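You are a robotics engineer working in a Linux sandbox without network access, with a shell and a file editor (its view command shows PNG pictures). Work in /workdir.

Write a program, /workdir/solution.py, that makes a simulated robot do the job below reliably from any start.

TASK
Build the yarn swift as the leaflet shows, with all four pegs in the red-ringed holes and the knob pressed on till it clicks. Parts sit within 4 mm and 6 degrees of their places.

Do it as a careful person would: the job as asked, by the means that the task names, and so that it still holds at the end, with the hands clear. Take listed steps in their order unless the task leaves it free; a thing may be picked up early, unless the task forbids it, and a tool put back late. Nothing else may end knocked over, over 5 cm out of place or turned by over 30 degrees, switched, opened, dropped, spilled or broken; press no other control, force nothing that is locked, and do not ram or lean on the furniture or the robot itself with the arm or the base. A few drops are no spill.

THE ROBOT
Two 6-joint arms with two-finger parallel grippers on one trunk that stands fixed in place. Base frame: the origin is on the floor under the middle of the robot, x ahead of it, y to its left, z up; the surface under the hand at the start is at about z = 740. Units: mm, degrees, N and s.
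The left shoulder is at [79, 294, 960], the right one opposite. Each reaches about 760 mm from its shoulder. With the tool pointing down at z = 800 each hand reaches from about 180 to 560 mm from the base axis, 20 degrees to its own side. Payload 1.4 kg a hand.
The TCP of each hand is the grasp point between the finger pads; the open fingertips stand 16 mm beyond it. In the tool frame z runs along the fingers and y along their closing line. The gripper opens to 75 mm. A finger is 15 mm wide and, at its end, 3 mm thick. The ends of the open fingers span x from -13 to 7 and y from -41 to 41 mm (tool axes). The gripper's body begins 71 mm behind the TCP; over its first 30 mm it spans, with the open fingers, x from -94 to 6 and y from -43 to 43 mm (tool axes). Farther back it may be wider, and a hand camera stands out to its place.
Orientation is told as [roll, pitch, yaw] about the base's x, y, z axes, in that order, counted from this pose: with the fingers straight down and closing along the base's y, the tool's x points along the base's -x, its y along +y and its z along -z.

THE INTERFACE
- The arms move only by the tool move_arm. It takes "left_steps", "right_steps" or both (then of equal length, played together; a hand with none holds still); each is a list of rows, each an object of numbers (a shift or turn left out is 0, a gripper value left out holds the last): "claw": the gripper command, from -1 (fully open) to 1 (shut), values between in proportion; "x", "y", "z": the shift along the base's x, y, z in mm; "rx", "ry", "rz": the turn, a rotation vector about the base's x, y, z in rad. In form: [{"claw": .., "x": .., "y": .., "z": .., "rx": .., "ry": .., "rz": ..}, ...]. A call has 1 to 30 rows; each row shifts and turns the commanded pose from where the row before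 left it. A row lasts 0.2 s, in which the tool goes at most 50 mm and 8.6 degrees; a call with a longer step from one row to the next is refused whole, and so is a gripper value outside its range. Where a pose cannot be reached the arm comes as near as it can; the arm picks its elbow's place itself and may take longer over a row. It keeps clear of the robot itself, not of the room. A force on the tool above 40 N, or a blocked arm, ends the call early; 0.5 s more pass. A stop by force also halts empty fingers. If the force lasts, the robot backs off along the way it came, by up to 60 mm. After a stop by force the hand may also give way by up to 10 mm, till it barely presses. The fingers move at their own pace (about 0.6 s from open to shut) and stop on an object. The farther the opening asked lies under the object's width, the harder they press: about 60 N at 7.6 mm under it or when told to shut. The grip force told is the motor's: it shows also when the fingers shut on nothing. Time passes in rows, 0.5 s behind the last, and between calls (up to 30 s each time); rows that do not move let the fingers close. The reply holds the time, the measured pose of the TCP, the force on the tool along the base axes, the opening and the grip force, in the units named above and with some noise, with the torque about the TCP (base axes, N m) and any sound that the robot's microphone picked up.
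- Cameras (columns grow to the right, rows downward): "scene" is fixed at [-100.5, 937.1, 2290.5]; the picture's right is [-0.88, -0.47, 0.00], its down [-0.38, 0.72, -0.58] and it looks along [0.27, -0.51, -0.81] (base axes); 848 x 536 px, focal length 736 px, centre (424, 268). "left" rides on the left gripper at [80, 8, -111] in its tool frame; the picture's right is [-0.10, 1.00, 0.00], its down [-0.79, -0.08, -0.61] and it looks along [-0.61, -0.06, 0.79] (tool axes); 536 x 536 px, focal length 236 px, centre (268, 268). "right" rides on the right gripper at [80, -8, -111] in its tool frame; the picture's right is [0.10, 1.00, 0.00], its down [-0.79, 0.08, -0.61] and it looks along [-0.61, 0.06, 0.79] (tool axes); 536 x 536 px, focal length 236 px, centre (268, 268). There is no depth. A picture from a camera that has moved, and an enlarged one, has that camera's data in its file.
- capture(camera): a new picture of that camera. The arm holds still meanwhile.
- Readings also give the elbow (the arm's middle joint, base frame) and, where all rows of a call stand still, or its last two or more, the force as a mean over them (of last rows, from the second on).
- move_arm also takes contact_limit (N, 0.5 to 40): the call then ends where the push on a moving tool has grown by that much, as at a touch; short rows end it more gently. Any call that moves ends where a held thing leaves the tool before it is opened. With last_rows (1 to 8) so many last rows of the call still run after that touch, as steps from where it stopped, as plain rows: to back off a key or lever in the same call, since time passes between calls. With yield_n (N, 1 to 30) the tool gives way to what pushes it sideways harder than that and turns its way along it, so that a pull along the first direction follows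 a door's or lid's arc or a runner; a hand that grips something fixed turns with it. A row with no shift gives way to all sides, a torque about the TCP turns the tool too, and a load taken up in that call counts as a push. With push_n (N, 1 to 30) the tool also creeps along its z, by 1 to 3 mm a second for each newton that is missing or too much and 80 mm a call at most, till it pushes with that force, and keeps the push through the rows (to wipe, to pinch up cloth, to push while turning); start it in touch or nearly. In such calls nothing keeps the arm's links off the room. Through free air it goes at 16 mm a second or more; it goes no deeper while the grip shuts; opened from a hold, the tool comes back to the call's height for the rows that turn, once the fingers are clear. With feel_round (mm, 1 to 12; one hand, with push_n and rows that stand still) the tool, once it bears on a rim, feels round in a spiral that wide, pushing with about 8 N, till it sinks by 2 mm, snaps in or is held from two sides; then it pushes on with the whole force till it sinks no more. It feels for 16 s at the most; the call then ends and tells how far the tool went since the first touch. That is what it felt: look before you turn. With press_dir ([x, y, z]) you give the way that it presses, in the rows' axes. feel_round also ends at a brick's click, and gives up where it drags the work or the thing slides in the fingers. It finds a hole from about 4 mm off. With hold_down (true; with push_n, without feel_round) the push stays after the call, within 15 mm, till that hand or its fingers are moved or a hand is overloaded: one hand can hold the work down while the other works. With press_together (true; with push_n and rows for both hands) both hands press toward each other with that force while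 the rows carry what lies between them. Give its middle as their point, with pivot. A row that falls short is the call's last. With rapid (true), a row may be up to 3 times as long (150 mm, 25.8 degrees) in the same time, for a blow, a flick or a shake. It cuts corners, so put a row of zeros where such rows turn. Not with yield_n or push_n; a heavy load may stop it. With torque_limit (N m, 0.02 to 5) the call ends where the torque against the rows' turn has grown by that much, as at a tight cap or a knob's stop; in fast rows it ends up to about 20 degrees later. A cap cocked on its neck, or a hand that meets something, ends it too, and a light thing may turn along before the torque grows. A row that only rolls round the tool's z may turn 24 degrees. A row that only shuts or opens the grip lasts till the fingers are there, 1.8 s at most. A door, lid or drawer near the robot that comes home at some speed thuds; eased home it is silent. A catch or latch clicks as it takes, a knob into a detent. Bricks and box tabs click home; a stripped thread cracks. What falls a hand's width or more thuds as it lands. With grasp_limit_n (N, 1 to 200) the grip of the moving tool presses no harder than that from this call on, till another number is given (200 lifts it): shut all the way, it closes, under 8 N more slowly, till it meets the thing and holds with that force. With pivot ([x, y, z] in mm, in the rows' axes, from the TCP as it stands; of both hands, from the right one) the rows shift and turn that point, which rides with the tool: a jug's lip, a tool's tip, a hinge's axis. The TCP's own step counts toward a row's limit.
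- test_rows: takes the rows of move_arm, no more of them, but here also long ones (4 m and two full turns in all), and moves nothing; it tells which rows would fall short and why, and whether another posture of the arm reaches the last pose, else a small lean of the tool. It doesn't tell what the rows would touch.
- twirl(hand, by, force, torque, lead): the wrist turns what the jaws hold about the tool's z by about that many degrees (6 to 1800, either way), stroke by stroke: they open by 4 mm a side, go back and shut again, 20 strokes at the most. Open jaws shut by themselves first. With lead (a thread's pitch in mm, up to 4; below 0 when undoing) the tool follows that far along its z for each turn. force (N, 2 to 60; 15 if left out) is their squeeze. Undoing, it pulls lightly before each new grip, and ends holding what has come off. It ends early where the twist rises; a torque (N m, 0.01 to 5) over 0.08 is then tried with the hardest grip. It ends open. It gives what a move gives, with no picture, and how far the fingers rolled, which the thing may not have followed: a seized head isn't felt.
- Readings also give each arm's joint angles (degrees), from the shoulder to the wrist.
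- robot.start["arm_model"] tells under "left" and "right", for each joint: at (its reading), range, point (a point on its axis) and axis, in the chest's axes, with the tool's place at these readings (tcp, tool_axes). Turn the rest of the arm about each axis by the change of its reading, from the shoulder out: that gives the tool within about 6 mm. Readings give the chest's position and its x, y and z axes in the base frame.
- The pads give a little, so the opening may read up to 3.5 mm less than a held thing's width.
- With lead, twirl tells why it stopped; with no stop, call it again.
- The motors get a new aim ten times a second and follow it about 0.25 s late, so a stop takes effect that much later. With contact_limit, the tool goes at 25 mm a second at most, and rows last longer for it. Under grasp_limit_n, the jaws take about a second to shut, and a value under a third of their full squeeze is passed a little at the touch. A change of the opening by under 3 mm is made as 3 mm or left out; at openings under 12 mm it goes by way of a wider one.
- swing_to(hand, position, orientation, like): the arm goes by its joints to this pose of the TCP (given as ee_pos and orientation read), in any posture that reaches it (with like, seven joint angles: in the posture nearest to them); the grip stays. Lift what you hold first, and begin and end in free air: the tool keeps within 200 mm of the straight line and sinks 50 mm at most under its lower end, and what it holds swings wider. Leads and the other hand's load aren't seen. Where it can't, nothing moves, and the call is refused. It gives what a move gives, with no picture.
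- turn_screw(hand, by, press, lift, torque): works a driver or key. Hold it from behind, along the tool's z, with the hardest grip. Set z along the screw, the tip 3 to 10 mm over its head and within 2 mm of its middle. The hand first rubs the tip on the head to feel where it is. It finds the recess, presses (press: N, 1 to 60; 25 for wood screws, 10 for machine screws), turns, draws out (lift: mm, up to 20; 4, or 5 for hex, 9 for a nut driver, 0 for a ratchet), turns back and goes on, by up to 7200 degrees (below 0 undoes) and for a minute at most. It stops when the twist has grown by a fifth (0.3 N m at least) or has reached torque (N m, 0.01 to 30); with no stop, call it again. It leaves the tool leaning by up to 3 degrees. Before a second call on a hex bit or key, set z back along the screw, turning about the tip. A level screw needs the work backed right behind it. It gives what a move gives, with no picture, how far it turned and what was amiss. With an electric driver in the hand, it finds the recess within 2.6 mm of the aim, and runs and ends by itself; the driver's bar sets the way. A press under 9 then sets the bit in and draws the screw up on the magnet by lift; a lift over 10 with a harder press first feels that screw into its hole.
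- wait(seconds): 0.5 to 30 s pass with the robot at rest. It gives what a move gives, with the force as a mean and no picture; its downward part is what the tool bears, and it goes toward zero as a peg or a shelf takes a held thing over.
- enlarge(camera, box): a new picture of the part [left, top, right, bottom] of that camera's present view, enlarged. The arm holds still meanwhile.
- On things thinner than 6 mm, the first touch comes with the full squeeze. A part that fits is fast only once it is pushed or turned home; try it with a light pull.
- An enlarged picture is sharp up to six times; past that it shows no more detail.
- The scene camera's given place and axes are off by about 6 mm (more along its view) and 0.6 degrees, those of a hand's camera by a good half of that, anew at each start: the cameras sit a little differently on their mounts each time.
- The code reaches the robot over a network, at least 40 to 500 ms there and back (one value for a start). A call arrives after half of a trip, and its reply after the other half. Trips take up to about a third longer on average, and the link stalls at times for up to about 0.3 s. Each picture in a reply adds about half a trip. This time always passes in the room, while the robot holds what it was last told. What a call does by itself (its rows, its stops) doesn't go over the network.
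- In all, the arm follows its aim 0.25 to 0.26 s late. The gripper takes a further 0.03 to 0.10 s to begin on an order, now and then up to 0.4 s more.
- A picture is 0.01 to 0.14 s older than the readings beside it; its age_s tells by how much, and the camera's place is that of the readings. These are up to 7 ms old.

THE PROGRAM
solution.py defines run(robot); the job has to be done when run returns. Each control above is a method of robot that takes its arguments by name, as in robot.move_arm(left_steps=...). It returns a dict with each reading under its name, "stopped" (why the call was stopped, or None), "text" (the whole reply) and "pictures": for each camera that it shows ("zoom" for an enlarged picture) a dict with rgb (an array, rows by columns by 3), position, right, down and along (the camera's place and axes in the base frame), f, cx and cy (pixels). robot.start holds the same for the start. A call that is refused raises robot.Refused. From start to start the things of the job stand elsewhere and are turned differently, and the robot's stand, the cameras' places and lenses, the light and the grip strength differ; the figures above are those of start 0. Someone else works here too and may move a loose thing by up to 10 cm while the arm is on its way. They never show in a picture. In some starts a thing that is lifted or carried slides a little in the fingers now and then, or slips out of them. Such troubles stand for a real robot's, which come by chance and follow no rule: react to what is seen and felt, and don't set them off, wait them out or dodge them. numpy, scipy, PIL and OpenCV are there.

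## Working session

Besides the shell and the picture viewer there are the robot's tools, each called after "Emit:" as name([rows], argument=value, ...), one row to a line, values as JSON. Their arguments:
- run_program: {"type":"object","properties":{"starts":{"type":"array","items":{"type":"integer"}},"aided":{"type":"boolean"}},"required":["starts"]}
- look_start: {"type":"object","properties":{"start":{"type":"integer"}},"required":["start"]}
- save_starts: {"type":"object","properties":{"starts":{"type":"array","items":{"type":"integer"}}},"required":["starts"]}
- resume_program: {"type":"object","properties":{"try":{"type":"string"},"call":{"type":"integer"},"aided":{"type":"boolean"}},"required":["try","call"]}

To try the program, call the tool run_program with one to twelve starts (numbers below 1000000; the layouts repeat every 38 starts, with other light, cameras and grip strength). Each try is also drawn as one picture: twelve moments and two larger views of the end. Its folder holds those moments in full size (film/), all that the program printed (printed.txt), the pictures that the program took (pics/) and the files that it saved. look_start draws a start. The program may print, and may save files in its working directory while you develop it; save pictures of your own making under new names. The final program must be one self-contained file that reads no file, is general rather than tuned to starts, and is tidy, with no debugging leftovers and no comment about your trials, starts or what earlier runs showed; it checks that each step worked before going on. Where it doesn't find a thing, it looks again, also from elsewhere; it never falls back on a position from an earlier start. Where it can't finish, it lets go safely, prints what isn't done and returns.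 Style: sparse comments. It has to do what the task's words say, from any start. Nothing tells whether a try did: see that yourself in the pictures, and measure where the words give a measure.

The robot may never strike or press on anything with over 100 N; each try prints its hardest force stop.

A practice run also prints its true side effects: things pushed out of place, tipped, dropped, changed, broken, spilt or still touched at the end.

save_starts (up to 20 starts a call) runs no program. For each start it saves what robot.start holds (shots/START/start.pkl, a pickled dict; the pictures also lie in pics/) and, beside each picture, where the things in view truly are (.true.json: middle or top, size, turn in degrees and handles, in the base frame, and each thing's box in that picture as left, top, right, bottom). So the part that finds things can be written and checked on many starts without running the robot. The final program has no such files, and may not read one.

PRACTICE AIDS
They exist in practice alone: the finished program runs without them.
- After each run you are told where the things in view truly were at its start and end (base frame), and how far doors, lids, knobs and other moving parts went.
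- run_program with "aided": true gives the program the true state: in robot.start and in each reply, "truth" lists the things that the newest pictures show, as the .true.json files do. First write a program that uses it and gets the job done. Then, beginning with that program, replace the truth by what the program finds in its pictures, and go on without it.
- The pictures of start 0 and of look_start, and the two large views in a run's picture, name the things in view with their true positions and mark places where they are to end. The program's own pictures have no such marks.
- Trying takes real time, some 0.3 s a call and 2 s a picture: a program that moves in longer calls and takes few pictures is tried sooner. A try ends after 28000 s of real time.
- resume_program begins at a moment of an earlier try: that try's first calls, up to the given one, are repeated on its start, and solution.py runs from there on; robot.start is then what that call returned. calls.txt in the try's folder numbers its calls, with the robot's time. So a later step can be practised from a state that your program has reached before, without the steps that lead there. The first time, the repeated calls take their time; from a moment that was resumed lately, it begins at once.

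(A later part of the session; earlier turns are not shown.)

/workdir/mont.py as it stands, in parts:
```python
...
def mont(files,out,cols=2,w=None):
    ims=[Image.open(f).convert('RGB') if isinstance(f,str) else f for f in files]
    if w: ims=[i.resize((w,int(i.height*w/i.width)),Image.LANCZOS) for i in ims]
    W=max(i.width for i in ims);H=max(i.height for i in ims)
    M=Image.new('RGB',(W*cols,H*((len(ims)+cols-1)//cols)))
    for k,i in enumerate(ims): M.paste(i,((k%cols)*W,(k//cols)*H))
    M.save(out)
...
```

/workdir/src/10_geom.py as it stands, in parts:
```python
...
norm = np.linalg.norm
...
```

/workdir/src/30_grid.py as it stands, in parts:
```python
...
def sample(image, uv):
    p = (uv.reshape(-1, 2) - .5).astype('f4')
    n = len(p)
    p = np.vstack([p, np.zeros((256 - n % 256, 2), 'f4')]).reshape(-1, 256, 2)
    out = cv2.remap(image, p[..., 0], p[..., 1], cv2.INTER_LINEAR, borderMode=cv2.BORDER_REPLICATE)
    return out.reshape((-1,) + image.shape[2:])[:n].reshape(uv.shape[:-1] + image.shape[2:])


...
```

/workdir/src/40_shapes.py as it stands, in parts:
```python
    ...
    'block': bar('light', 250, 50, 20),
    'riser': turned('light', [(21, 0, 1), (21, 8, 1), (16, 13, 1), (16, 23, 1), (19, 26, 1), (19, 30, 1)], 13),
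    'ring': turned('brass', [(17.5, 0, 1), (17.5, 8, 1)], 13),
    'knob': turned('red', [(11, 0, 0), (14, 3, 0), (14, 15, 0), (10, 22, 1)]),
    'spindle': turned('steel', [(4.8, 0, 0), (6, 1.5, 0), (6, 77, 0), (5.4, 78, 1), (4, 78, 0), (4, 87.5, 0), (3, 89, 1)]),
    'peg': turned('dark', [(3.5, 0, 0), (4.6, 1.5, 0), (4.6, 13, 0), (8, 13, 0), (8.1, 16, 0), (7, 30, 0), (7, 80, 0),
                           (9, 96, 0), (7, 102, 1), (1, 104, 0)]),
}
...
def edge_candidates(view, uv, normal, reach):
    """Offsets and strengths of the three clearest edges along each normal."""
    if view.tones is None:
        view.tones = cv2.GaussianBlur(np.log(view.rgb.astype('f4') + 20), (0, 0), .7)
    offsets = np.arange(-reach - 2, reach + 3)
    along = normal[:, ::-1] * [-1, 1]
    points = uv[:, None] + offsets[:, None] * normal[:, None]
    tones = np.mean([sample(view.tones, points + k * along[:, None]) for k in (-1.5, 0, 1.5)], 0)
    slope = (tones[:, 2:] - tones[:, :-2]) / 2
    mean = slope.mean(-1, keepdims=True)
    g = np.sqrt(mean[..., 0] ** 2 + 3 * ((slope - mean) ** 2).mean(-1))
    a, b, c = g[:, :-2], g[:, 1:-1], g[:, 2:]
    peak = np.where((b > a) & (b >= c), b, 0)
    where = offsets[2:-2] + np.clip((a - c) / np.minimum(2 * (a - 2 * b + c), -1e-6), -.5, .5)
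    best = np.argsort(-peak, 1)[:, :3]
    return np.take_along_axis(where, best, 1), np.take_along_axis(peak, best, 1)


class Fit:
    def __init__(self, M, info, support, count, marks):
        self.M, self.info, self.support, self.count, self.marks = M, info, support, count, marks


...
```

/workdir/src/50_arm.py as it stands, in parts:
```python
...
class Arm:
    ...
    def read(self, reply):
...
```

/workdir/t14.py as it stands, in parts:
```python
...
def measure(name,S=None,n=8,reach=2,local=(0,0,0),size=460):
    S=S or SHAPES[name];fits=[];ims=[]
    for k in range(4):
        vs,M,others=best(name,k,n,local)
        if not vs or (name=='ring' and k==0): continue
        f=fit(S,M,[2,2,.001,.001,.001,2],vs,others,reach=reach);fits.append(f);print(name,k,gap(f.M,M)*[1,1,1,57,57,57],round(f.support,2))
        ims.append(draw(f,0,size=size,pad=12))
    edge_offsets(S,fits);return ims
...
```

```bash
cd /workdir && python - <<'E'
s=open('src/40_shapes.py').read()
a=s.index("    if view.tones is None:");b=s.index("class Fit:")
s=s[:a]+'''    if view.tones is None:
        view.tones = cv2.GaussianBlur(view.rgb.astype('f4') + 20, (0, 0), .7)
    offsets = np.arange(-reach - 2, reach + 3)
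    along = normal[:, ::-1] * [-1, 1]
    points = uv[:, None] + offsets[:, None] * normal[:, None]
    tones = np.mean([sample(view.tones, points + k * along[:, None]) for k in (-1.5, 0, 1.5)], 0)
    slope = (tones[:, 2:] - tones[:, :-2]) / 2
    g = norm(slope, axis=-1)
    a, b, c = g[:, :-2], g[:, 1:-1], g[:, 2:]
    ratio = slope[:, 1:-1] / tones[:, 2:-2]
    strength = np.sqrt(ratio.mean(-1) ** 2 + 3 * ratio.var(-1))
    peak = np.where((b > a) & (b >= c), strength, 0)
    where = offsets[2:-2] + np.clip((a - c) / np.minimum(2 * (a - 2 * b + c), -1e-6), -.5, .5)
    best = np.argsort(-peak, 1)[:, :3]
    return np.take_along_axis(where, best, 1), np.take_along_axis(peak, best, 1)


'''+s[b:]
s=s.replace("[(21, 0, 1), (21, 8, 1), (16, 13, 1), (16, 23, 1), (19, 26, 1), (19, 30, 1)], 13)","[(21, 0, 1), (21, 9, 1), (16, 14, 1), (16, 24, 1), (19, 27, 1), (19, 30, 1)], 12.5)")
s=s.replace("[(17.5, 0, 1), (17.5, 8, 1)], 13)","[(17.5, 0, 1), (17.5, 8, 1)], 12.5)")
s=s.replace("[(11, 0, 0), (14, 3, 0), (14, 15, 0), (10, 22, 1)]","[(11, 0, 0), (14, 3, 0), (14, 14, 0), (11, 20, 1), (1, 22, 0)]")
open('src/40_shapes.py','w').write(s)
E
sed -i "s/measure('knob',.*$/measure('knob')/" t14.py; python t14.py
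```

```text
riser 0 [ 0.44  0.41  0.    0.   -0.   -0.  ] 0.75
riser 1 [ 0.27  0.22  0.   -0.   -0.   -0.  ] 0.71
riser 2 [ 0.33  0.03  0.   -0.   -0.   -0.01] 0.78
riser 3 [ 0.36  0.24  0.    0.   -0.   -0.  ] 0.75
0 circle x,z,r (0, 30, 6.25) n 463 sup 0.85 r-0.18(0.03) x-0.01(0.05) z+0.05(0.06)
1 prof [21.0, 0.0, 1.0] n 658 sup 0.70 r-0.17(0.05) z+0.65(0.10)
2 prof [21.0, 9.0, 1.0] n 921 sup 0.83 r+0.12(0.03) z-0.04(0.06)
3 prof [16.0, 14.0, 1.0] n 523 sup 0.70 r-0.04(0.06) z+0.00(0.10)
4 prof [16.0, 24.0, 1.0] n 145 sup 0.50 r-0.41(0.33) z-0.34(0.26)
5 prof [19.0, 27.0, 1.0] n 627 sup 0.54 r-0.16(0.05) z+0.10(0.09)
6 prof [19.0, 30.0, 1.0] n 1353 sup 0.81 r+0.12(0.02) z-0.00(0.04)
9 side [[21.0, 0.0], [21.0, 9.0]] n 84 sup 0.83 r-0.03(0.07)
10 side [[21.0, 0.0], [21.0, 9.0]] n 86 sup 0.84 r+0.03(0.07)
13 side [[16.0, 14.0], [16.0, 24.0]] n 33 sup 0.66 r+0.10(0.14)
14 side [[16.0, 14.0], [16.0, 24.0]] n 33 sup 0.67 r-0.02(0.13)
15 side [[16.0, 24.0], [19.0, 27.0]] n 13 sup 0.42 r-0.10(0.30)
16 side [[16.0, 24.0], [19.0, 27.0]] n 13 sup 0.45 r-0.04(0.33)
17 side [[19.0, 27.0], [19.0, 30.0]] n 34 sup 0.80 r+0.16(0.12)
18 side [[19.0, 27.0], [19.0, 30.0]] n 33 sup 0.84 r+0.11(0.10)
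[[-0.1, -0.03], [-0.02, 0.0], [-0.08, 0.1], [-0.1, -0.01]]
ring 1 [ 0.34  0.31 -0.   -0.    0.    0.  ] 0.76
ring 2 [ 0.17  0.39 -0.    0.   -0.    0.  ] 0.81
ring 3 [ 0.15  0.18 -0.    0.   -0.    0.  ] 0.81
0 circle x,z,r (0, 8, 6.25) n 263 sup 0.83 r-0.36(0.07) x+0.04(0.12) z-0.01(0.11)
1 prof [17.5, 0.0, 1.0] n 330 sup 0.79 r-0.05(0.10) z-0.00(0.15)
2 prof [17.5, 8.0, 1.0] n 694 sup 0.79 r+0.39(0.04) z-0.44(0.07)
5 side [[17.5, 0.0], [17.5, 8.0]] n 41 sup 0.79 r+0.06(0.14)
6 side [[17.5, 0.0], [17.5, 8.0]] n 41 sup 0.75 r+0.07(0.13)
[[-0.07, -0.01], [0.18, -0.02], [0.24, 0.01]]
knob 0 [ 0.32  0.12  0.   -0.   -0.   -0.  ] 0.81
knob 1 [ 0.3   0.19  0.   -0.   -0.   -0.  ] 0.8
knob 2 [ 0.3   0.24  0.   -0.   -0.   -0.01] 0.82
knob 3 [ 0.26  0.16 -0.   -0.   -0.   -0.  ] 0.82
0 prof [11.0, 0.0, 0.0] n 73 sup 0.84 z+0.08(0.34)
1 prof [14.0, 3.0, 0.0] n 460 sup 0.85 r-0.26(0.05) z-0.31(0.12)
2 prof [14.0, 14.0, 0.0] n 279 sup 0.83 r-0.07(0.07) z+0.12(0.23)
3 prof [11.0, 20.0, 1.0] n 917 sup 0.77 r+0.10(0.02) z+0.03(0.04)
7 side [[11.0, 0.0], [14.0, 3.0]] n 15 sup 0.86 r-0.06(0.23)
8 side [[11.0, 0.0], [14.0, 3.0]] n 15 sup 0.86 r+0.02(0.23)
9 side [[14.0, 3.0], [14.0, 14.0]] n 133 sup 0.85 r-0.13(0.05)
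10 side [[14.0, 3.0], [14.0, 14.0]] n 129 sup 0.83 r-0.16(0.05)
11 side [[14.0, 14.0], [11.0, 20.0]] n 59 sup 0.84 r+0.22(0.09)
12 side [[14.0, 14.0], [11.0, 20.0]] n 59 sup 0.85 r-0.01(0.09)
[[-0.04, 0.03], [-0.04, 0.05], [-0.04, 0.01], [-0.04, 0.02]]
```

```bash
cd /workdir && python - <<'E'
s=open('src/40_shapes.py').read()
s=s.replace("cv2.GaussianBlur(view.rgb.astype('f4') + 20, (0, 0), .7)","cv2.GaussianBlur((view.rgb.astype('f4') + 20) ** 2.2, (0, 0), .7)")
s=s.replace("ratio = slope[:, 1:-1] / tones[:, 2:-2]","ratio = slope[:, 1:-1] / tones[:, 2:-2] / 2.2")
open('src/40_shapes.py','w').write(s)
E
python t14.py
```

```text
riser 0 [ 0.44  0.4   0.   -0.   -0.   -0.11] 0.74
riser 1 [ 0.27  0.23  0.   -0.   -0.   -1.34] 0.7
riser 2 [ 0.33  0.04  0.   -0.   -0.   -0.17] 0.76
riser 3 [ 0.35  0.26  0.    0.   -0.   -0.02] 0.74
0 circle x,z,r (0, 30, 6.25) n 463 sup 0.86 r-0.07(0.03) x-0.01(0.05) z+0.03(0.06)
1 prof [21.0, 0.0, 1.0] n 658 sup 0.64 r-0.28(0.06) z+0.49(0.10)
2 prof [21.0, 9.0, 1.0] n 922 sup 0.84 r+0.02(0.04) z-0.05(0.06)
3 prof [16.0, 14.0, 1.0] n 524 sup 0.70 r-0.05(0.06) z-0.02(0.10)
4 prof [16.0, 24.0, 1.0] n 143 sup 0.44 r-0.55(0.34) z-0.43(0.27)
5 prof [19.0, 27.0, 1.0] n 626 sup 0.49 r-0.24(0.06) z+0.07(0.09)
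6 prof [19.0, 30.0, 1.0] n 1355 sup 0.82 r+0.04(0.03) z-0.02(0.04)
9 side [[21.0, 0.0], [21.0, 9.0]] n 84 sup 0.80 r-0.13(0.08)
10 side [[21.0, 0.0], [21.0, 9.0]] n 86 sup 0.81 r-0.07(0.07)
13 side [[16.0, 14.0], [16.0, 24.0]] n 33 sup 0.64 r+0.10(0.14)
14 side [[16.0, 14.0], [16.0, 24.0]] n 33 sup 0.66 r-0.03(0.13)
15 side [[16.0, 24.0], [19.0, 27.0]] n 13 sup 0.40 r-0.15(0.31)
16 side [[16.0, 24.0], [19.0, 27.0]] n 13 sup 0.40 r+0.00(0.32)
17 side [[19.0, 27.0], [19.0, 30.0]] n 34 sup 0.81 r+0.07(0.11)
18 side [[19.0, 27.0], [19.0, 30.0]] n 33 sup 0.84 r+0.02(0.10)
[[-0.12, -0.04], [-0.02, -0.0], [-0.08, 0.12], [-0.12, -0.02]]
ring 1 [ 0.36  0.32 -0.   -0.    0.    0.  ] 0.76
ring 2 [ 0.13  0.39 -0.    0.   -0.    0.  ] 0.82
ring 3 [ 0.1   0.18 -0.    0.   -0.    0.  ] 0.81
0 circle x,z,r (0, 8, 6.25) n 263 sup 0.84 r-0.21(0.06) x+0.04(0.12) z-0.04(0.11)
1 prof [17.5, 0.0, 1.0] n 330 sup 0.77 r+0.10(0.11) z-0.11(0.15)
2 prof [17.5, 8.0, 1.0] n 694 sup 0.81 r+0.32(0.04) z-0.37(0.07)
5 side [[17.5, 0.0], [17.5, 8.0]] n 41 sup 0.74 r-0.03(0.14)
6 side [[17.5, 0.0], [17.5, 8.0]] n 41 sup 0.74 r+0.01(0.13)
[[-0.1, -0.01], [0.23, -0.02], [0.28, 0.01]]
knob 0 [ 0.29  0.13  0.   -0.    0.    0.  ] 0.82
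knob 1 [ 0.29  0.2  -0.   -0.   -0.    0.  ] 0.81
knob 2 [ 0.26  0.24  0.   -0.   -0.   -0.  ] 0.83
knob 3 [ 0.27  0.15 -0.   -0.   -0.    0.  ] 0.81
0 prof [11.0, 0.0, 0.0] n 73 sup 0.79 z-0.05(0.35)
1 prof [14.0, 3.0, 0.0] n 460 sup 0.85 r-0.20(0.05) z-0.28(0.12)
2 prof [14.0, 14.0, 0.0] n 279 sup 0.81 r-0.05(0.06) z+0.13(0.23)
3 prof [11.0, 20.0, 1.0] n 917 sup 0.80 r+0.07(0.02) z+0.00(0.04)
7 side [[11.0, 0.0], [14.0, 3.0]] n 15 sup 0.86 r+0.01(0.23)
8 side [[11.0, 0.0], [14.0, 3.0]] n 15 sup 0.86 r-0.04(0.23)
9 side [[14.0, 3.0], [14.0, 14.0]] n 133 sup 0.86 r-0.07(0.05)
10 side [[14.0, 3.0], [14.0, 14.0]] n 129 sup 0.85 r-0.09(0.05)
11 side [[14.0, 14.0], [11.0, 20.0]] n 59 sup 0.85 r+0.17(0.09)
12 side [[14.0, 14.0], [11.0, 20.0]] n 59 sup 0.86 r+0.05(0.09)
[[-0.02, 0.02], [-0.03, 0.03], [-0.02, 0.0], [-0.02, 0.01]]
```

```bash
cd /workdir && cat > t15.py <<'E'
from t14 import *
ims=measure('ring')+measure('spindle',size=600)+measure('peg 1',size=600)
mont(ims,'pics/a.png',4)
E
python t15.py
```

```text
ring 1 [ 0.36  0.32 -0.   -0.    0.    0.  ] 0.76
ring 2 [ 0.13  0.39 -0.    0.   -0.    0.  ] 0.82
ring 3 [ 0.1   0.18 -0.    0.   -0.    0.  ] 0.81
0 circle x,z,r (0, 8, 6.25) n 263 sup 0.84 r-0.21(0.06) x+0.04(0.12) z-0.04(0.11)
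1 prof [17.5, 0.0, 1.0] n 330 sup 0.77 r+0.10(0.11) z-0.11(0.15)
2 prof [17.5, 8.0, 1.0] n 694 sup 0.81 r+0.32(0.04) z-0.37(0.07)
5 side [[17.5, 0.0], [17.5, 8.0]] n 41 sup 0.74 r-0.03(0.14)
6 side [[17.5, 0.0], [17.5, 8.0]] n 41 sup 0.74 r+0.01(0.13)
[[-0.1, -0.01], [0.23, -0.02], [0.28, 0.01]]
spindle 0 [-0.05  0.13  0.   -0.    0.   -0.  ] 0.71
spindle 1 [ 0.16  0.16 -0.   -0.   -0.   -0.  ] 0.69
spindle 2 [ 1.28  0.28 -0.   -0.   -0.   -0.  ] 0.68
spindle 3 [ 0.2  0.3 -0.   0.  -0.  -0. ] 0.71
2 prof [6.0, 77.0, 0.0] n 115 sup 0.73 r-0.14(0.10) z+0.30(0.35)
3 prof [5.4, 78.0, 1.0] n 342 sup 0.70 r+0.03(0.04) z+0.14(0.09)
4 prof [4.0, 78.0, 0.0] n 29 sup 0.63 r+0.03(0.14)
5 prof [4.0, 87.5, 0.0] n 116 sup 0.57 r-0.26(0.14) z-0.20(0.34)
6 prof [3.0, 89.0, 1.0] n 322 sup 0.76 r-0.11(0.04) z-0.14(0.08)
11 side [[6.0, 1.5], [6.0, 77.0]] n 853 sup 0.65 r-0.04(0.03)
12 side [[6.0, 1.5], [6.0, 77.0]] n 852 sup 0.74 r-0.05(0.03)
13 side [[6.0, 77.0], [5.4, 78.0]] n 15 sup 0.70 r+0.33(0.21)
14 side [[6.0, 77.0], [5.4, 78.0]] n 14 sup 0.73 r+0.05(0.21)
17 side [[4.0, 78.0], [4.0, 87.5]] n 121 sup 0.64 r-0.02(0.06)
18 side [[4.0, 78.0], [4.0, 87.5]] n 117 sup 0.68 r-0.05(0.06)
19 side [[4.0, 87.5], [3.0, 89.0]] n 17 sup 0.81 r-0.19(0.18)
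20 side [[4.0, 87.5], [3.0, 89.0]] n 16 sup 0.85 r-0.09(0.18)
[[0.05, 0.01], [0.03, 0.01], [0.04, -0.01], [0.05, -0.03]]
peg 1 0 [ 0.21  0.38 -0.   -0.    0.   -3.02] 0.78
peg 1 1 [ 0.21  0.38 -0.    0.    0.   -5.66] 0.78
peg 1 2 [ 0.3   0.25  0.   -0.    0.   -3.27] 0.76
peg 1 3 [ 0.37  0.25  0.   -0.    0.   -5.16] 0.77
3 prof [8.0, 13.0, 0.0] n 374 sup 0.83 r+0.14(0.16) z-0.06(0.15)
4 prof [8.1, 16.0, 0.0] n 52 sup 0.69 r-0.04(0.17)
5 prof [7.0, 30.0, 0.0] n 33 sup 0.74 r-0.11(0.17)
6 prof [7.0, 80.0, 0.0] n 33 sup 0.82 r-0.06(0.16)
7 prof [9.0, 96.0, 0.0] n 153 sup 0.84 r-0.08(0.17) z+0.36(0.26)
8 prof [7.0, 102.0, 1.0] n 699 sup 0.70 r+0.17(0.13) z-0.02(0.04)
18 side [[8.0, 13.0], [8.1, 16.0]] n 37 sup 0.79 r+0.11(0.18)
19 side [[8.0, 13.0], [8.1, 16.0]] n 39 sup 0.73 r+0.09(0.18)
20 side [[8.1, 16.0], [7.0, 30.0]] n 216 sup 0.72 r-0.06(0.15)
21 side [[8.1, 16.0], [7.0, 30.0]] n 218 sup 0.76 r-0.14(0.15)
22 side [[7.0, 30.0], [7.0, 80.0]] n 826 sup 0.74 r-0.25(0.13)
23 side [[7.0, 30.0], [7.0, 80.0]] n 825 sup 0.80 r-0.28(0.13)
24 side [[7.0, 80.0], [9.0, 96.0]] n 255 sup 0.84 r-0.05(0.15)
25 side [[7.0, 80.0], [9.0, 96.0]] n 252 sup 0.85 r-0.06(0.15)
26 side [[9.0, 96.0], [7.0, 102.0]] n 86 sup 0.80 r+0.15(0.16)
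27 side [[9.0, 96.0], [7.0, 102.0]] n 86 sup 0.80 r+0.17(0.16)
[[0.02, 0.02], [0.02, 0.02], [0.0, 0.01], [-0.01, 0.02]]
```

View /workdir/pics/a.png

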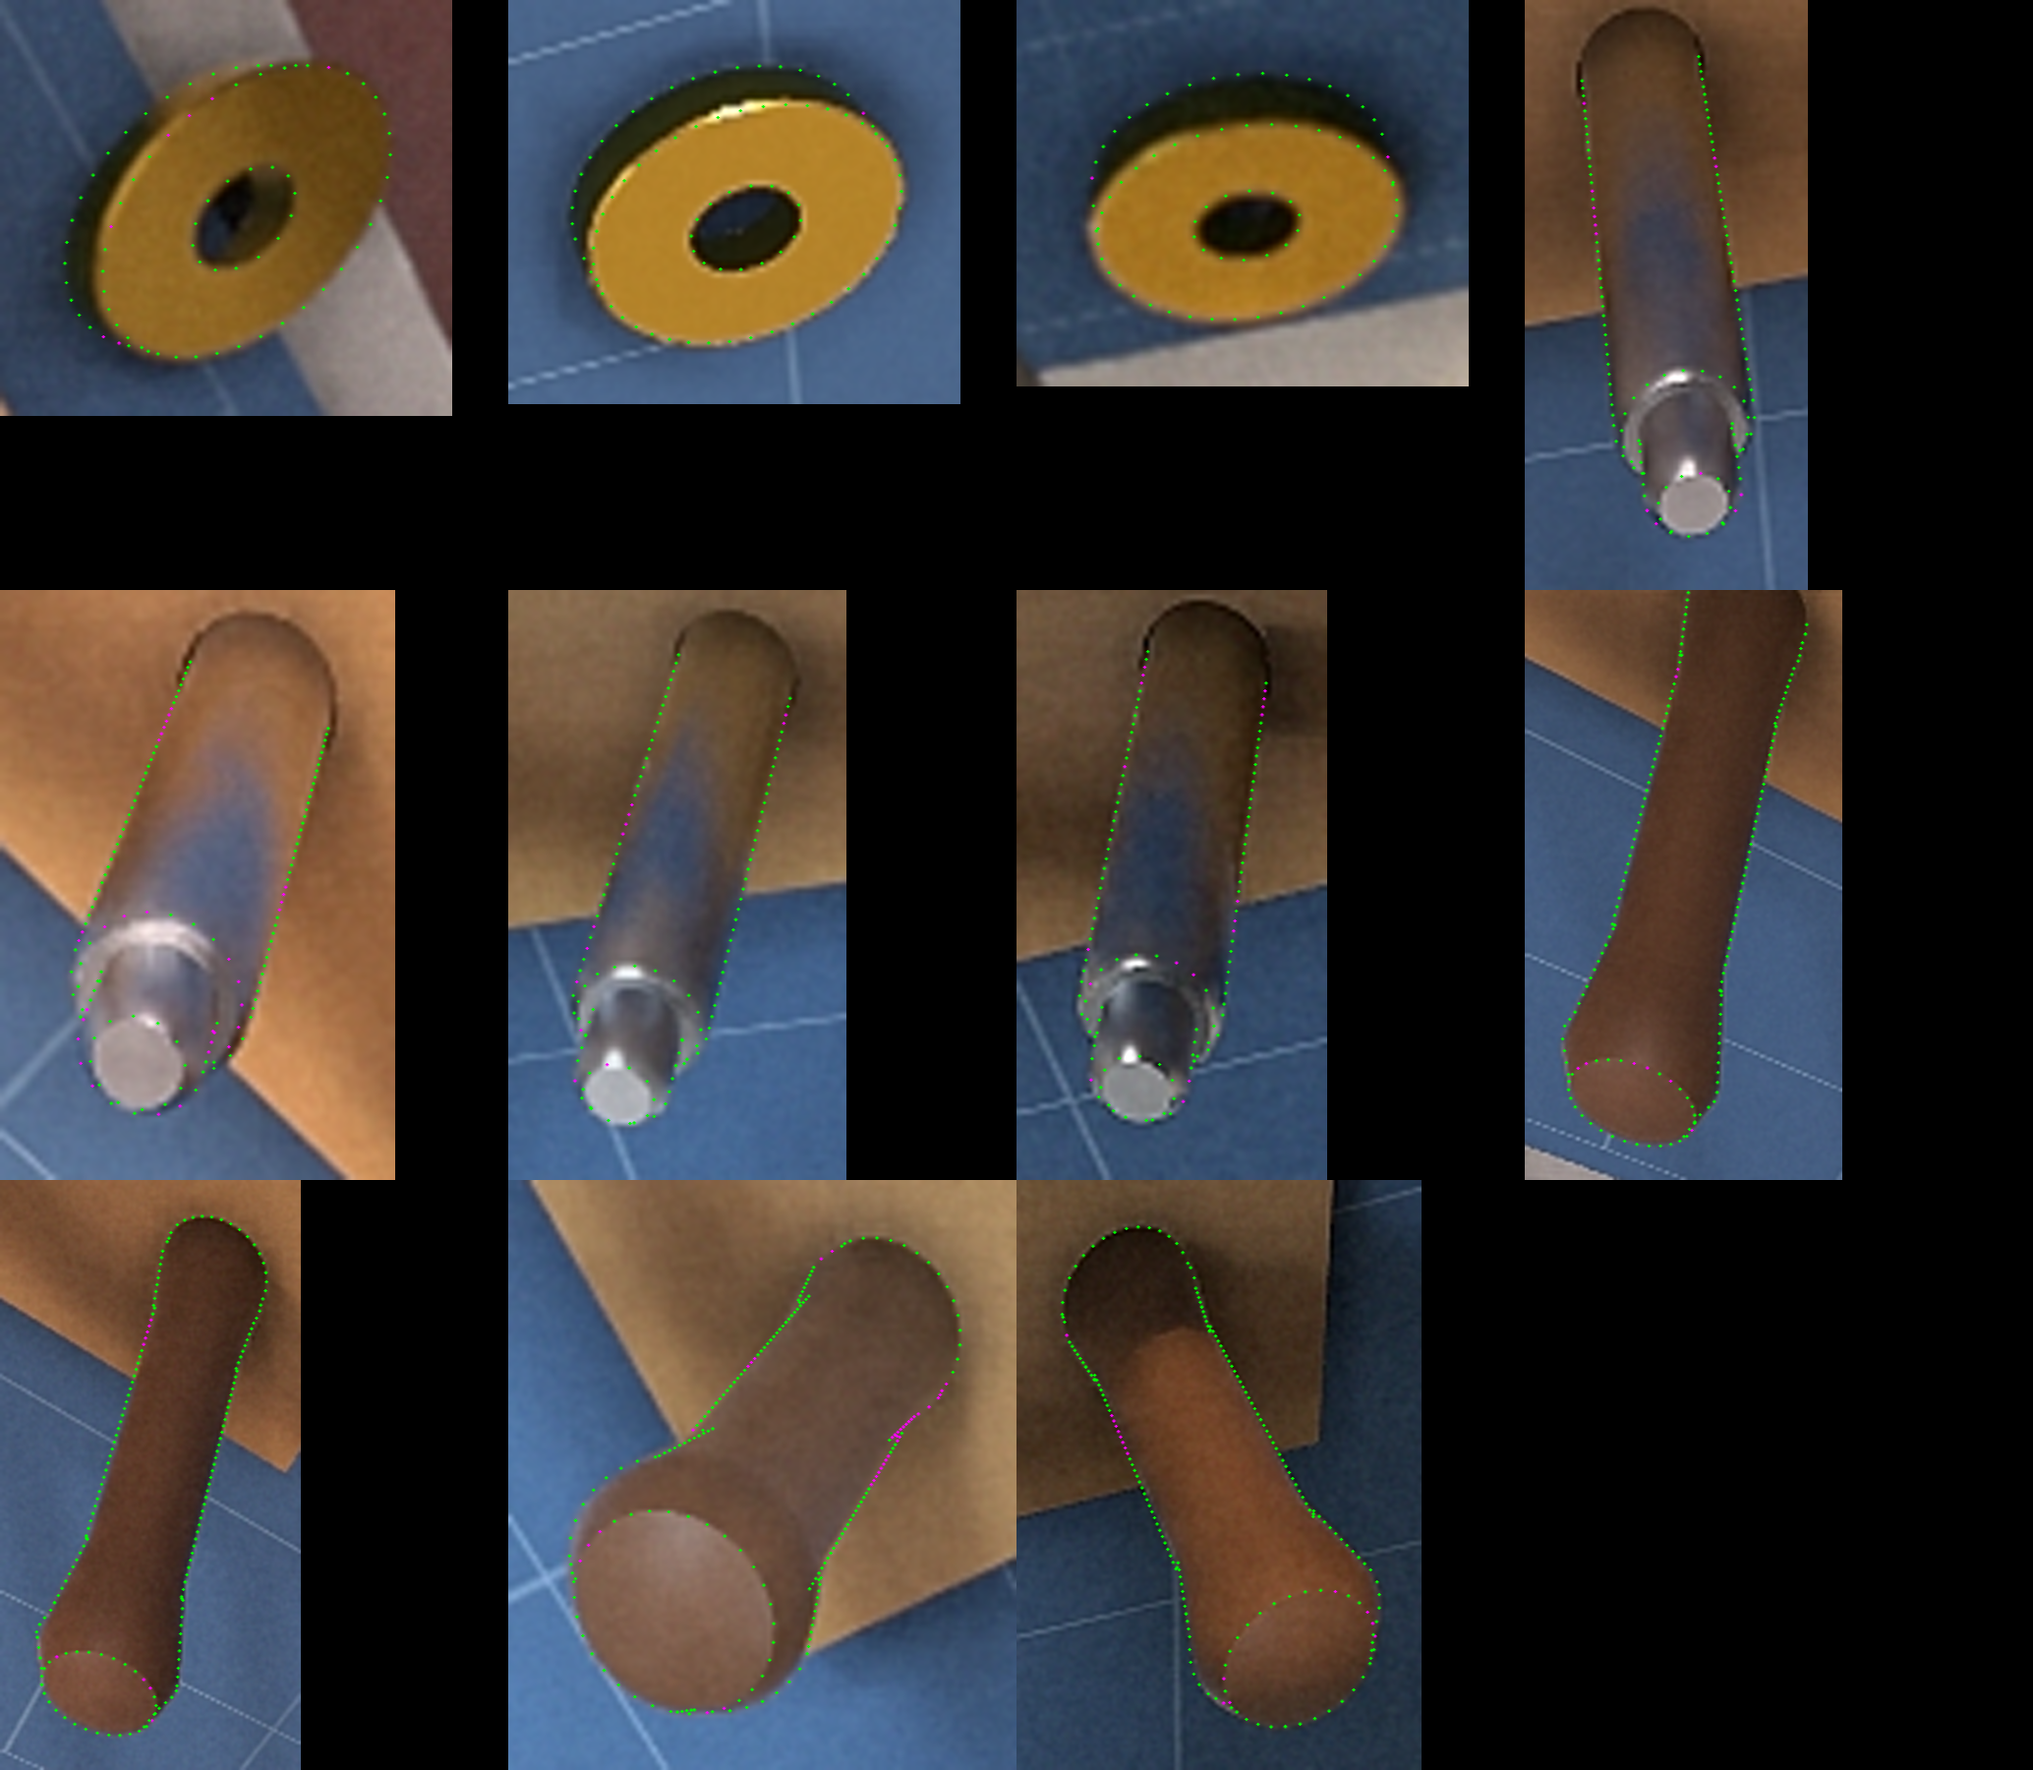

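```bash
cd /workdir && python - <<'E'
s=open('src/40_shapes.py').read()
s=s.replace("[(17.5, 0, 1), (17.5, 8, 1)], 12.5)","[(17.5, 0, 1), (17.5, 7, 1), (16.5, 8, 0)], 12.4)").replace("(19, 30, 1)], 12.5)","(19, 30, 1)], 12.4)")
s=s.replace("(8, 13, 0), (8.1, 16, 0), (7, 30, 0), (7, 80, 0)","(8.1, 13, 0), (8.1, 16, 0), (6.8, 30, 0), (6.8, 80, 0)").replace("(7, 102, 1)","(7.2, 102, 1)").replace("(4, 87.5, 0), (3, 89, 1)","(4, 87.2, 0), (2.9, 88.9, 1)")
s=s.replace("6.5)]","6.2)]")
open('src/40_shapes.py','w').write(s)
E
cat > t15.py <<'E'
from t14 import *
ims=measure('lower foot',size=480)[1:]+measure('upper foot',size=480)[:3]
mont(ims,'pics/a.png',3)
E
python t15.py | grep -v "sup 0.[0-3]"
```

```text
lower foot 0 [ 0.12  0.28 -0.    0.   -0.    0.23] 0.77
lower foot 1 [ 0.21  0.26 -0.   -0.    0.   -0.1 ] 0.8
lower foot 2 [ 0.13  0.17 -0.    0.    0.    0.12] 0.81
lower foot 3 [ 0.19  0.18 -0.   -0.   -0.   -0.08] 0.81
0 line [[-120.0, -20.0, 0.0], [-120.0, 20.0, 0.0]] n 117 sup 0.74 x+0.19(0.18) z-0.10(0.26)
1 line [[120.0, -20.0, 0.0], [120.0, 20.0, 0.0]] n 71 sup 0.80 x-0.36(0.21) z+0.07(0.29)
2 line [[120.0, -20.0, 24.0], [120.0, 20.0, 24.0]] n 309 sup 0.82 x-0.00(0.17) z-0.29(0.08)
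3 line [[20.5, -20.0, 24.0], [20.5, 20.0, 24.0]] n 490 sup 0.80 x-0.02(0.16) z-0.14(0.07)
4 line [[20.5, -20.0, 12.0], [20.5, 20.0, 12.0]] n 243 sup 0.72 x+0.07(0.18) z-0.25(0.14)
5 line [[-20.5, -20.0, 12.0], [-20.5, 20.0, 12.0]] n 310 sup 0.64 x+0.12(0.18) z+0.70(0.16)
6 line [[-20.5, -20.0, 24.0], [-20.5, 20.0, 24.0]] n 505 sup 0.80 x-0.01(0.17) z-0.22(0.07)
7 line [[-120.0, -20.0, 24.0], [-120.0, 20.0, 24.0]] n 304 sup 0.79 x+0.16(0.17) z-0.26(0.08)
8 line [[-120.0, -20.0, 0.0], [120.0, -20.0, 0.0]] n 1628 sup 0.77 y+0.10(0.06) z+0.27(0.06)
9 line [[120.0, -20.0, 0.0], [120.0, -20.0, 24.0]] n 117 sup 0.78 x-0.15(0.19) y+0.20(0.12)
10 line [[120.0, -20.0, 24.0], [20.5, -20.0, 24.0]] n 992 sup 0.84 y+0.05(0.05) z-0.18(0.05)
11 line [[20.5, -20.0, 24.0], [20.5, -20.0, 12.0]] n 118 sup 0.70 x+0.01(0.18) y+0.25(0.12)
12 line [[20.5, -20.0, 12.0], [-20.5, -20.0, 12.0]] n 498 sup 0.81 y-0.02(0.06) z-0.27(0.06)
13 line [[-20.5, -20.0, 12.0], [-20.5, -20.0, 24.0]] n 122 sup 0.68 x-0.09(0.18) y+0.02(0.11)
14 line [[-20.5, -20.0, 24.0], [-120.0, -20.0, 24.0]] n 1098 sup 0.82 y+0.04(0.05) z-0.23(0.05)
15 line [[-120.0, -20.0, 24.0], [-120.0, -20.0, 0.0]] n 138 sup 0.78 x+0.00(0.18) y+0.24(0.11)
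16 line [[-120.0, 20.0, 0.0], [120.0, 20.0, 0.0]] n 696 sup 0.79 y-0.01(0.08) z+0.82(0.19)
17 line [[120.0, 20.0, 0.0], [120.0, 20.0, 24.0]] n 93 sup 0.73 x-0.05(0.20) y-0.37(0.13)
18 line [[120.0, 20.0, 24.0], [20.5, 20.0, 24.0]] n 933 sup 0.84 y-0.10(0.05) z-0.22(0.05)
19 line [[20.5, 20.0, 24.0], [20.5, 20.0, 12.0]] n 81 sup 0.79 x+0.14(0.19) y-0.06(0.11)
20 line [[20.5, 20.0, 12.0], [-20.5, 20.0, 12.0]] n 418 sup 0.82 y-0.05(0.06) z-0.22(0.07)
21 line [[-20.5, 20.0, 12.0], [-20.5, 20.0, 24.0]] n 105 sup 0.78 x-0.08(0.18) y-0.19(0.10)
22 line [[-20.5, 20.0, 24.0], [-120.0, 20.0, 24.0]] n 1023 sup 0.83 y-0.11(0.05) z-0.24(0.05)
23 line [[-120.0, 20.0, 24.0], [-120.0, 20.0, 0.0]] n 79 sup 0.81 x+0.08(0.19) y-0.17(0.13)
24 circle x,z,r (0, 12, 6.2) n 494 sup 0.85 r+0.07(0.03) x+0.02(0.17) z-0.20(0.07)
[[0.03, -0.03], [-0.0, -0.02], [0.01, -0.02], [-0.04, 0.01]]
upper foot 0 [ 0.18  0.3  -0.    0.   -0.    0.21] 0.81
upper foot 1 [ 0.18  0.29 -0.    0.   -0.    0.22] 0.8
upper foot 2 [ 0.24  0.3  -0.    0.   -0.    0.41] 0.83
upper foot 3 [ 0.13  0.17 -0.    0.   -0.   -0.05] 0.79
0 line [[-120.0, -20.0, 24.0], [-120.0, 20.0, 24.0]] n 319 sup 0.81 x+0.17(0.18) z-0.25(0.10)
1 line [[120.0, -20.0, 24.0], [120.0, 20.0, 24.0]] n 353 sup 0.82 x-0.10(0.18) z-0.24(0.08)
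2 line [[120.0, -20.0, 0.0], [120.0, 20.0, 0.0]] n 26 sup 0.83 x+0.06(0.32) z+0.29(0.36)
3 line [[20.5, -20.0, 0.0], [20.5, 20.0, 0.0]] n 74 sup 0.66 x+0.10(0.20) z+0.09(0.27)
6 line [[-20.5, -20.0, 0.0], [-20.5, 20.0, 0.0]] n 63 sup 0.72 x-0.06(0.20) z+0.35(0.23)
7 line [[-120.0, -20.0, 0.0], [-120.0, 20.0, 0.0]] n 17 sup 0.82 x+0.02(0.24)
8 line [[-120.0, -20.0, 24.0], [120.0, -20.0, 24.0]] n 3265 sup 0.84 y+0.02(0.03) z-0.06(0.02)
9 line [[120.0, -20.0, 24.0], [120.0, -20.0, 0.0]] n 73 sup 0.80 x-0.06(0.19) y+0.42(0.13)
10 line [[120.0, -20.0, 0.0], [20.5, -20.0, 0.0]] n 466 sup 0.75 y+0.09(0.05) z+0.41(0.08)
11 line [[20.5, -20.0, 0.0], [20.5, -20.0, 12.0]] n 66 sup 0.77 x+0.03(0.19) y+0.06(0.10)
12 line [[20.5, -20.0, 12.0], [-20.5, -20.0, 12.0]] n 301 sup 0.75 y-0.05(0.06) z+0.49(0.10)
13 line [[-20.5, -20.0, 12.0], [-20.5, -20.0, 0.0]] n 73 sup 0.69 x-0.01(0.19) y-0.01(0.10)
14 line [[-20.5, -20.0, 0.0], [-120.0, -20.0, 0.0]] n 630 sup 0.76 y+0.10(0.05) z+0.36(0.07)
15 line [[-120.0, -20.0, 0.0], [-120.0, -20.0, 24.0]] n 128 sup 0.73 x+0.10(0.20) y+0.15(0.08)
16 line [[-120.0, 20.0, 24.0], [120.0, 20.0, 24.0]] n 3332 sup 0.81 y-0.13(0.03) z-0.26(0.02)
17 line [[120.0, 20.0, 24.0], [120.0, 20.0, 0.0]] n 126 sup 0.75 x-0.15(0.19) y-0.14(0.10)
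18 line [[120.0, 20.0, 0.0], [20.5, 20.0, 0.0]] n 755 sup 0.80 y-0.09(0.05) z+0.27(0.07)
19 line [[20.5, 20.0, 0.0], [20.5, 20.0, 12.0]] n 84 sup 0.73 x+0.06(0.20) y-0.02(0.11)
20 line [[20.5, 20.0, 12.0], [-20.5, 20.0, 12.0]] n 345 sup 0.79 y-0.07(0.06) z+0.42(0.10)
21 line [[-20.5, 20.0, 12.0], [-20.5, 20.0, 0.0]] n 87 sup 0.79 x-0.14(0.19) y-0.03(0.09)
22 line [[-20.5, 20.0, 0.0], [-120.0, 20.0, 0.0]] n 521 sup 0.79 y-0.16(0.06) z+0.24(0.09)
23 line [[-120.0, 20.0, 0.0], [-120.0, 20.0, 24.0]] n 71 sup 0.75 x-0.05(0.21) y-0.23(0.12)
24 circle x,z,r (0, 24, 6.2) n 692 sup 0.83 r+0.20(0.02) x+0.02(0.17) z-0.13(0.04)
[[-0.06, -0.0], [0.0, -0.08], [-0.07, -0.02], [0.02, 0.09]]
```

View /workdir/pics/a.png

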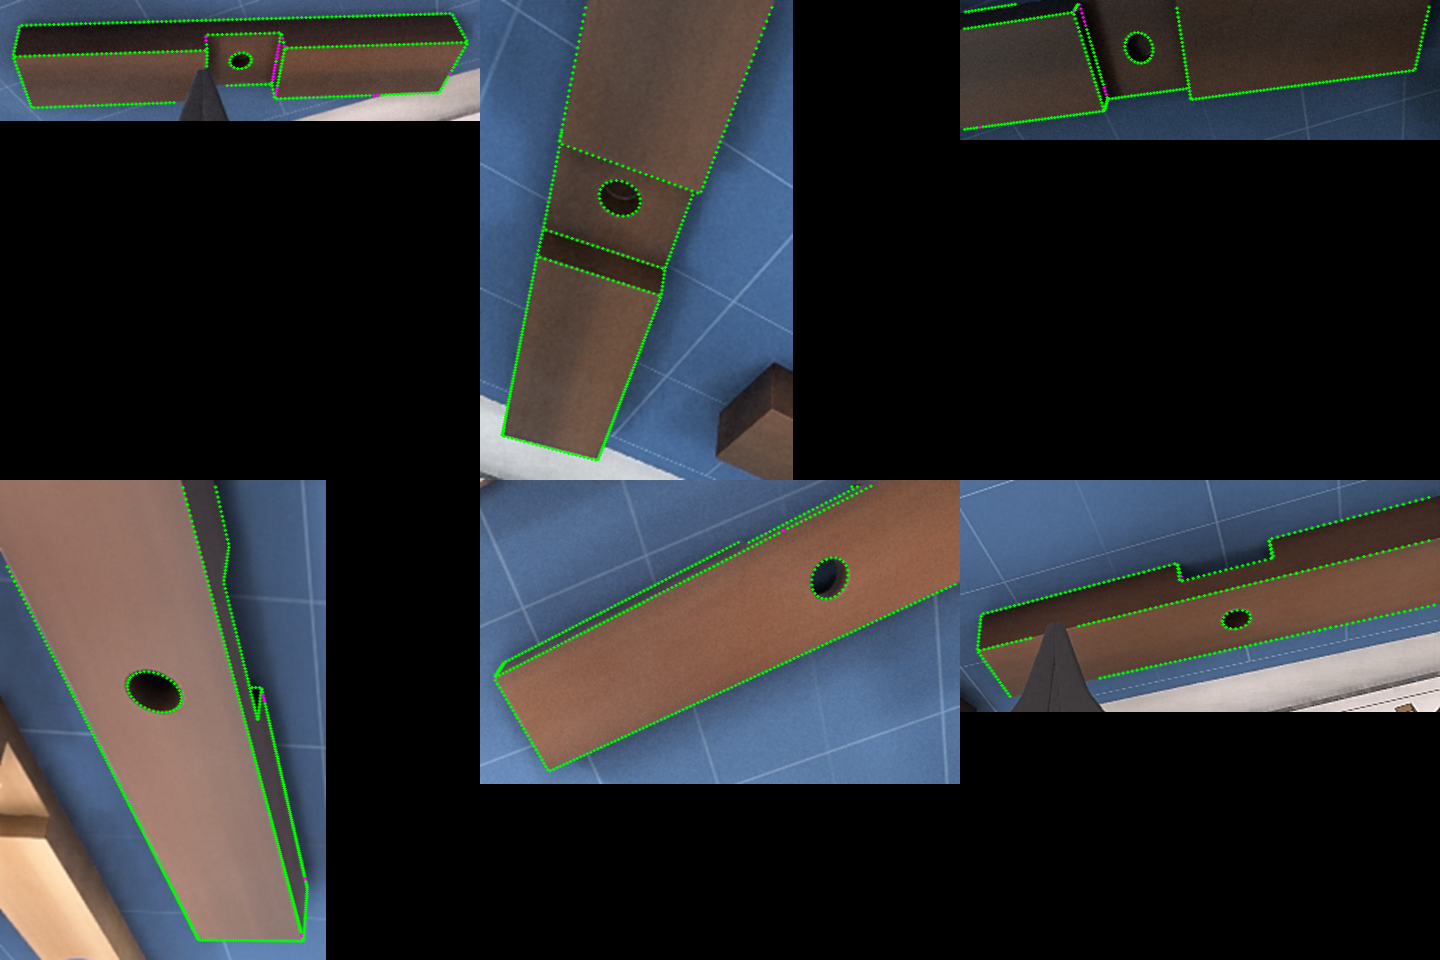

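```bash
cd /workdir && cat > t15.py <<'E'
from t14 import *
ims=measure('lower arm',size=640,n=12)[1:]+measure('upper arm',size=640,n=12,local=(100,0,0))[:3]
mont(ims,'pics/a.png',3)
E
python t15.py | grep -v "sup 0.[0-3]" | grep -E "circle|16.5, .*16.5|arm"
```

```text
lower arm 0 [ 0.16  0.25 -0.   -0.    0.   -0.01] 0.75
lower arm 1 [ 0.24  0.29  0.    0.    0.   -0.03] 0.73
lower arm 2 [ 0.22  0.25  0.   -0.    0.    0.  ] 0.8
lower arm 3 [ 0.24  0.28  0.   -0.   -0.   -0.01] 0.74
3 line [[16.5, -16.0, 18.0], [16.5, 16.0, 18.0]] n 625 sup 0.85 x+0.10(0.13) z-0.25(0.08)
4 line [[16.5, -16.0, 9.0], [16.5, 16.0, 9.0]] n 542 sup 0.54 x-0.02(0.14) z-0.51(0.14)
5 line [[-16.5, -16.0, 9.0], [-16.5, 16.0, 9.0]] n 119 sup 0.69 x-0.48(0.17) z-0.82(0.25)
6 line [[-16.5, -16.0, 18.0], [-16.5, 16.0, 18.0]] n 632 sup 0.78 x+0.05(0.12) z-0.18(0.08)
11 line [[16.5, -16.0, 18.0], [16.5, -16.0, 9.0]] n 126 sup 0.65 x+0.18(0.15) y+0.19(0.07)
12 line [[16.5, -16.0, 9.0], [-16.5, -16.0, 9.0]] n 550 sup 0.84 y-0.03(0.03) z-0.14(0.07)
13 line [[-16.5, -16.0, 9.0], [-16.5, -16.0, 18.0]] n 69 sup 0.74 x-0.07(0.17) y+0.02(0.12)
19 line [[16.5, 16.0, 18.0], [16.5, 16.0, 9.0]] n 156 sup 0.62 x+0.23(0.15) y-0.06(0.08)
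20 line [[16.5, 16.0, 9.0], [-16.5, 16.0, 9.0]] n 612 sup 0.84 y-0.06(0.03) z-0.17(0.07)
21 line [[-16.5, 16.0, 9.0], [-16.5, 16.0, 18.0]] n 111 sup 0.64 x-0.06(0.17) y-0.11(0.12)
24 circle x,z,r (0, 9, 6.2) n 753 sup 0.84 r+0.18(0.03) x+0.04(0.12) z-0.16(0.07)
25 circle x,z,r (110, 18, 13) n 1046 sup 0.75 r-0.70(0.03) x+0.02(0.13) z+0.14(0.07)
26 circle x,z,r (110, 18, 6.5) n 512 sup 0.60 r-0.24(0.05) x+0.06(0.14) z+0.20(0.11)
27 circle x,z,r (110, 18, 5.2) n 413 sup 0.75 r-0.39(0.05) x+0.05(0.15) z-0.15(0.11)
28 circle x,z,r (155.0, 18, 13) n 751 sup 0.74 r-0.76(0.04) x+0.03(0.14) z+0.16(0.09)
29 circle x,z,r (155.0, 18, 6.5) n 367 sup 0.60 r-0.21(0.06) x+0.06(0.16) z+0.14(0.13)
30 circle x,z,r (155.0, 18, 5.2) n 296 sup 0.75 r-0.49(0.07) x+0.09(0.16) z-0.18(0.13)
31 circle x,z,r (200, 18, 13) n 608 sup 0.78 r-0.84(0.06) x-0.04(0.17) z+0.18(0.10)
32 circle x,z,r (200, 18, 6.5) n 304 sup 0.64 r-0.08(0.09) x+0.06(0.20) z+0.01(0.14)
33 circle x,z,r (200, 18, 5.2) n 245 sup 0.67 r-0.45(0.10) x+0.08(0.22) z-0.12(0.16)
34 circle x,z,r (-110, 18, 13) n 1131 sup 0.71 r-0.63(0.02) x-0.06(0.12) z+0.18(0.05)
35 circle x,z,r (-110, 18, 6.5) n 574 sup 0.81 r-0.07(0.03) x-0.02(0.13) z+0.21(0.07)
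36 circle x,z,r (-110, 18, 5.2) n 462 sup 0.80 r-0.31(0.03) x-0.02(0.13) z-0.07(0.07)
37 circle x,z,r (-155.0, 18, 13) n 832 sup 0.69 r-0.69(0.03) x-0.01(0.13) z+0.17(0.06)
38 circle x,z,r (-155.0, 18, 6.5) n 420 sup 0.78 r-0.07(0.04) x-0.01(0.13) z+0.25(0.08)
39 circle x,z,r (-155.0, 18, 5.2) n 338 sup 0.80 r-0.34(0.04) x-0.01(0.13) z-0.06(0.09)
40 circle x,z,r (-200, 18, 13) n 643 sup 0.70 r-0.71(0.04) x-0.01(0.13) z+0.19(0.07)
41 circle x,z,r (-200, 18, 6.5) n 320 sup 0.83 r-0.07(0.04) x-0.01(0.14) z+0.13(0.09)
42 circle x,z,r (-200, 18, 5.2) n 258 sup 0.76 r-0.34(0.05) x-0.05(0.14) z-0.09(0.10)
upper arm 0 [ 0.11  0.31 -0.    0.   -0.   -0.32] 0.8
upper arm 1 [ 0.19  0.3  -0.   -0.    0.   -0.1 ] 0.79
upper arm 2 [ 0.21  0.27 -0.    0.   -0.    0.01] 0.75
upper arm 3 [ 0.1   0.2  -0.   -0.   -0.    0.01] 0.76
6 line [[-16.5, -16.0, 0.0], [-16.5, 16.0, 0.0]] n 13 sup 0.51 
11 line [[16.5, -16.0, 0.0], [16.5, -16.0, 9.0]] n 27 sup 0.61 x+0.16(0.23) y+0.26(0.22)
12 line [[16.5, -16.0, 9.0], [-16.5, -16.0, 9.0]] n 140 sup 0.70 y+0.37(0.08)
13 line [[-16.5, -16.0, 9.0], [-16.5, -16.0, 0.0]] n 17 sup 0.45 y+0.30(0.29)
19 line [[16.5, 16.0, 0.0], [16.5, 16.0, 9.0]] n 52 sup 0.59 x-0.01(0.29) y-0.29(0.15)
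20 line [[16.5, 16.0, 9.0], [-16.5, 16.0, 9.0]] n 231 sup 0.63 y-0.34(0.09) z+0.23(0.31)
21 line [[-16.5, 16.0, 9.0], [-16.5, 16.0, 0.0]] n 48 sup 0.52 x-0.27(0.27) y-0.26(0.15)
24 circle x,z,r (0, 18, 6.2) n 538 sup 0.84 r+0.26(0.03) x-0.00(0.13) z-0.22(0.08)
25 circle x,z,r (110, 18, 13) n 1481 sup 0.73 r-0.64(0.02) x-0.01(0.13) z+0.16(0.06)
26 circle x,z,r (110, 18, 6.5) n 758 sup 0.74 r-0.16(0.03) x-0.00(0.13) z+0.13(0.08)
27 circle x,z,r (110, 18, 5.2) n 619 sup 0.81 r-0.20(0.03) x-0.01(0.13) z-0.10(0.08)
28 circle x,z,r (155.0, 18, 13) n 1272 sup 0.74 r-0.68(0.03) x-0.02(0.13) z+0.18(0.06)
29 circle x,z,r (155.0, 18, 6.5) n 648 sup 0.71 r-0.16(0.03) x+0.02(0.14) z+0.15(0.09)
30 circle x,z,r (155.0, 18, 5.2) n 530 sup 0.80 r-0.25(0.04) x-0.01(0.14) z-0.11(0.09)
31 circle x,z,r (200, 18, 13) n 1033 sup 0.76 r-0.73(0.03) x-0.04(0.14) z+0.23(0.07)
32 circle x,z,r (200, 18, 6.5) n 530 sup 0.79 r-0.02(0.04) x-0.04(0.14) z+0.02(0.09)
33 circle x,z,r (200, 18, 5.2) n 436 sup 0.75 r-0.23(0.05) x+0.02(0.14) z-0.02(0.11)
34 circle x,z,r (-110, 18, 13) n 712 sup 0.75 r-0.64(0.04) x+0.06(0.14) z+0.21(0.08)
35 circle x,z,r (-110, 18, 6.5) n 367 sup 0.67 r-0.25(0.05) x-0.01(0.14) z+0.12(0.12)
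36 circle x,z,r (-110, 18, 5.2) n 313 sup 0.80 r-0.20(0.05) x+0.04(0.15) z-0.11(0.12)
37 circle x,z,r (-155.0, 18, 13) n 504 sup 0.75 r-0.70(0.05) x+0.11(0.15) z+0.18(0.10)
38 circle x,z,r (-155.0, 18, 6.5) n 270 sup 0.65 r-0.21(0.06) x+0.05(0.16) z+0.05(0.15)
39 circle x,z,r (-155.0, 18, 5.2) n 234 sup 0.77 r-0.27(0.07) x+0.01(0.16) z-0.19(0.15)
40 circle x,z,r (-200, 18, 13) n 431 sup 0.78 r-0.78(0.06) x+0.11(0.16) z+0.16(0.11)
41 circle x,z,r (-200, 18, 6.5) n 233 sup 0.70 r+0.00(0.08) x+0.03(0.18) z-0.09(0.16)
42 circle x,z,r (-200, 18, 5.2) n 206 sup 0.67 r-0.30(0.08) x-0.05(0.19) z-0.12(0.17)
```

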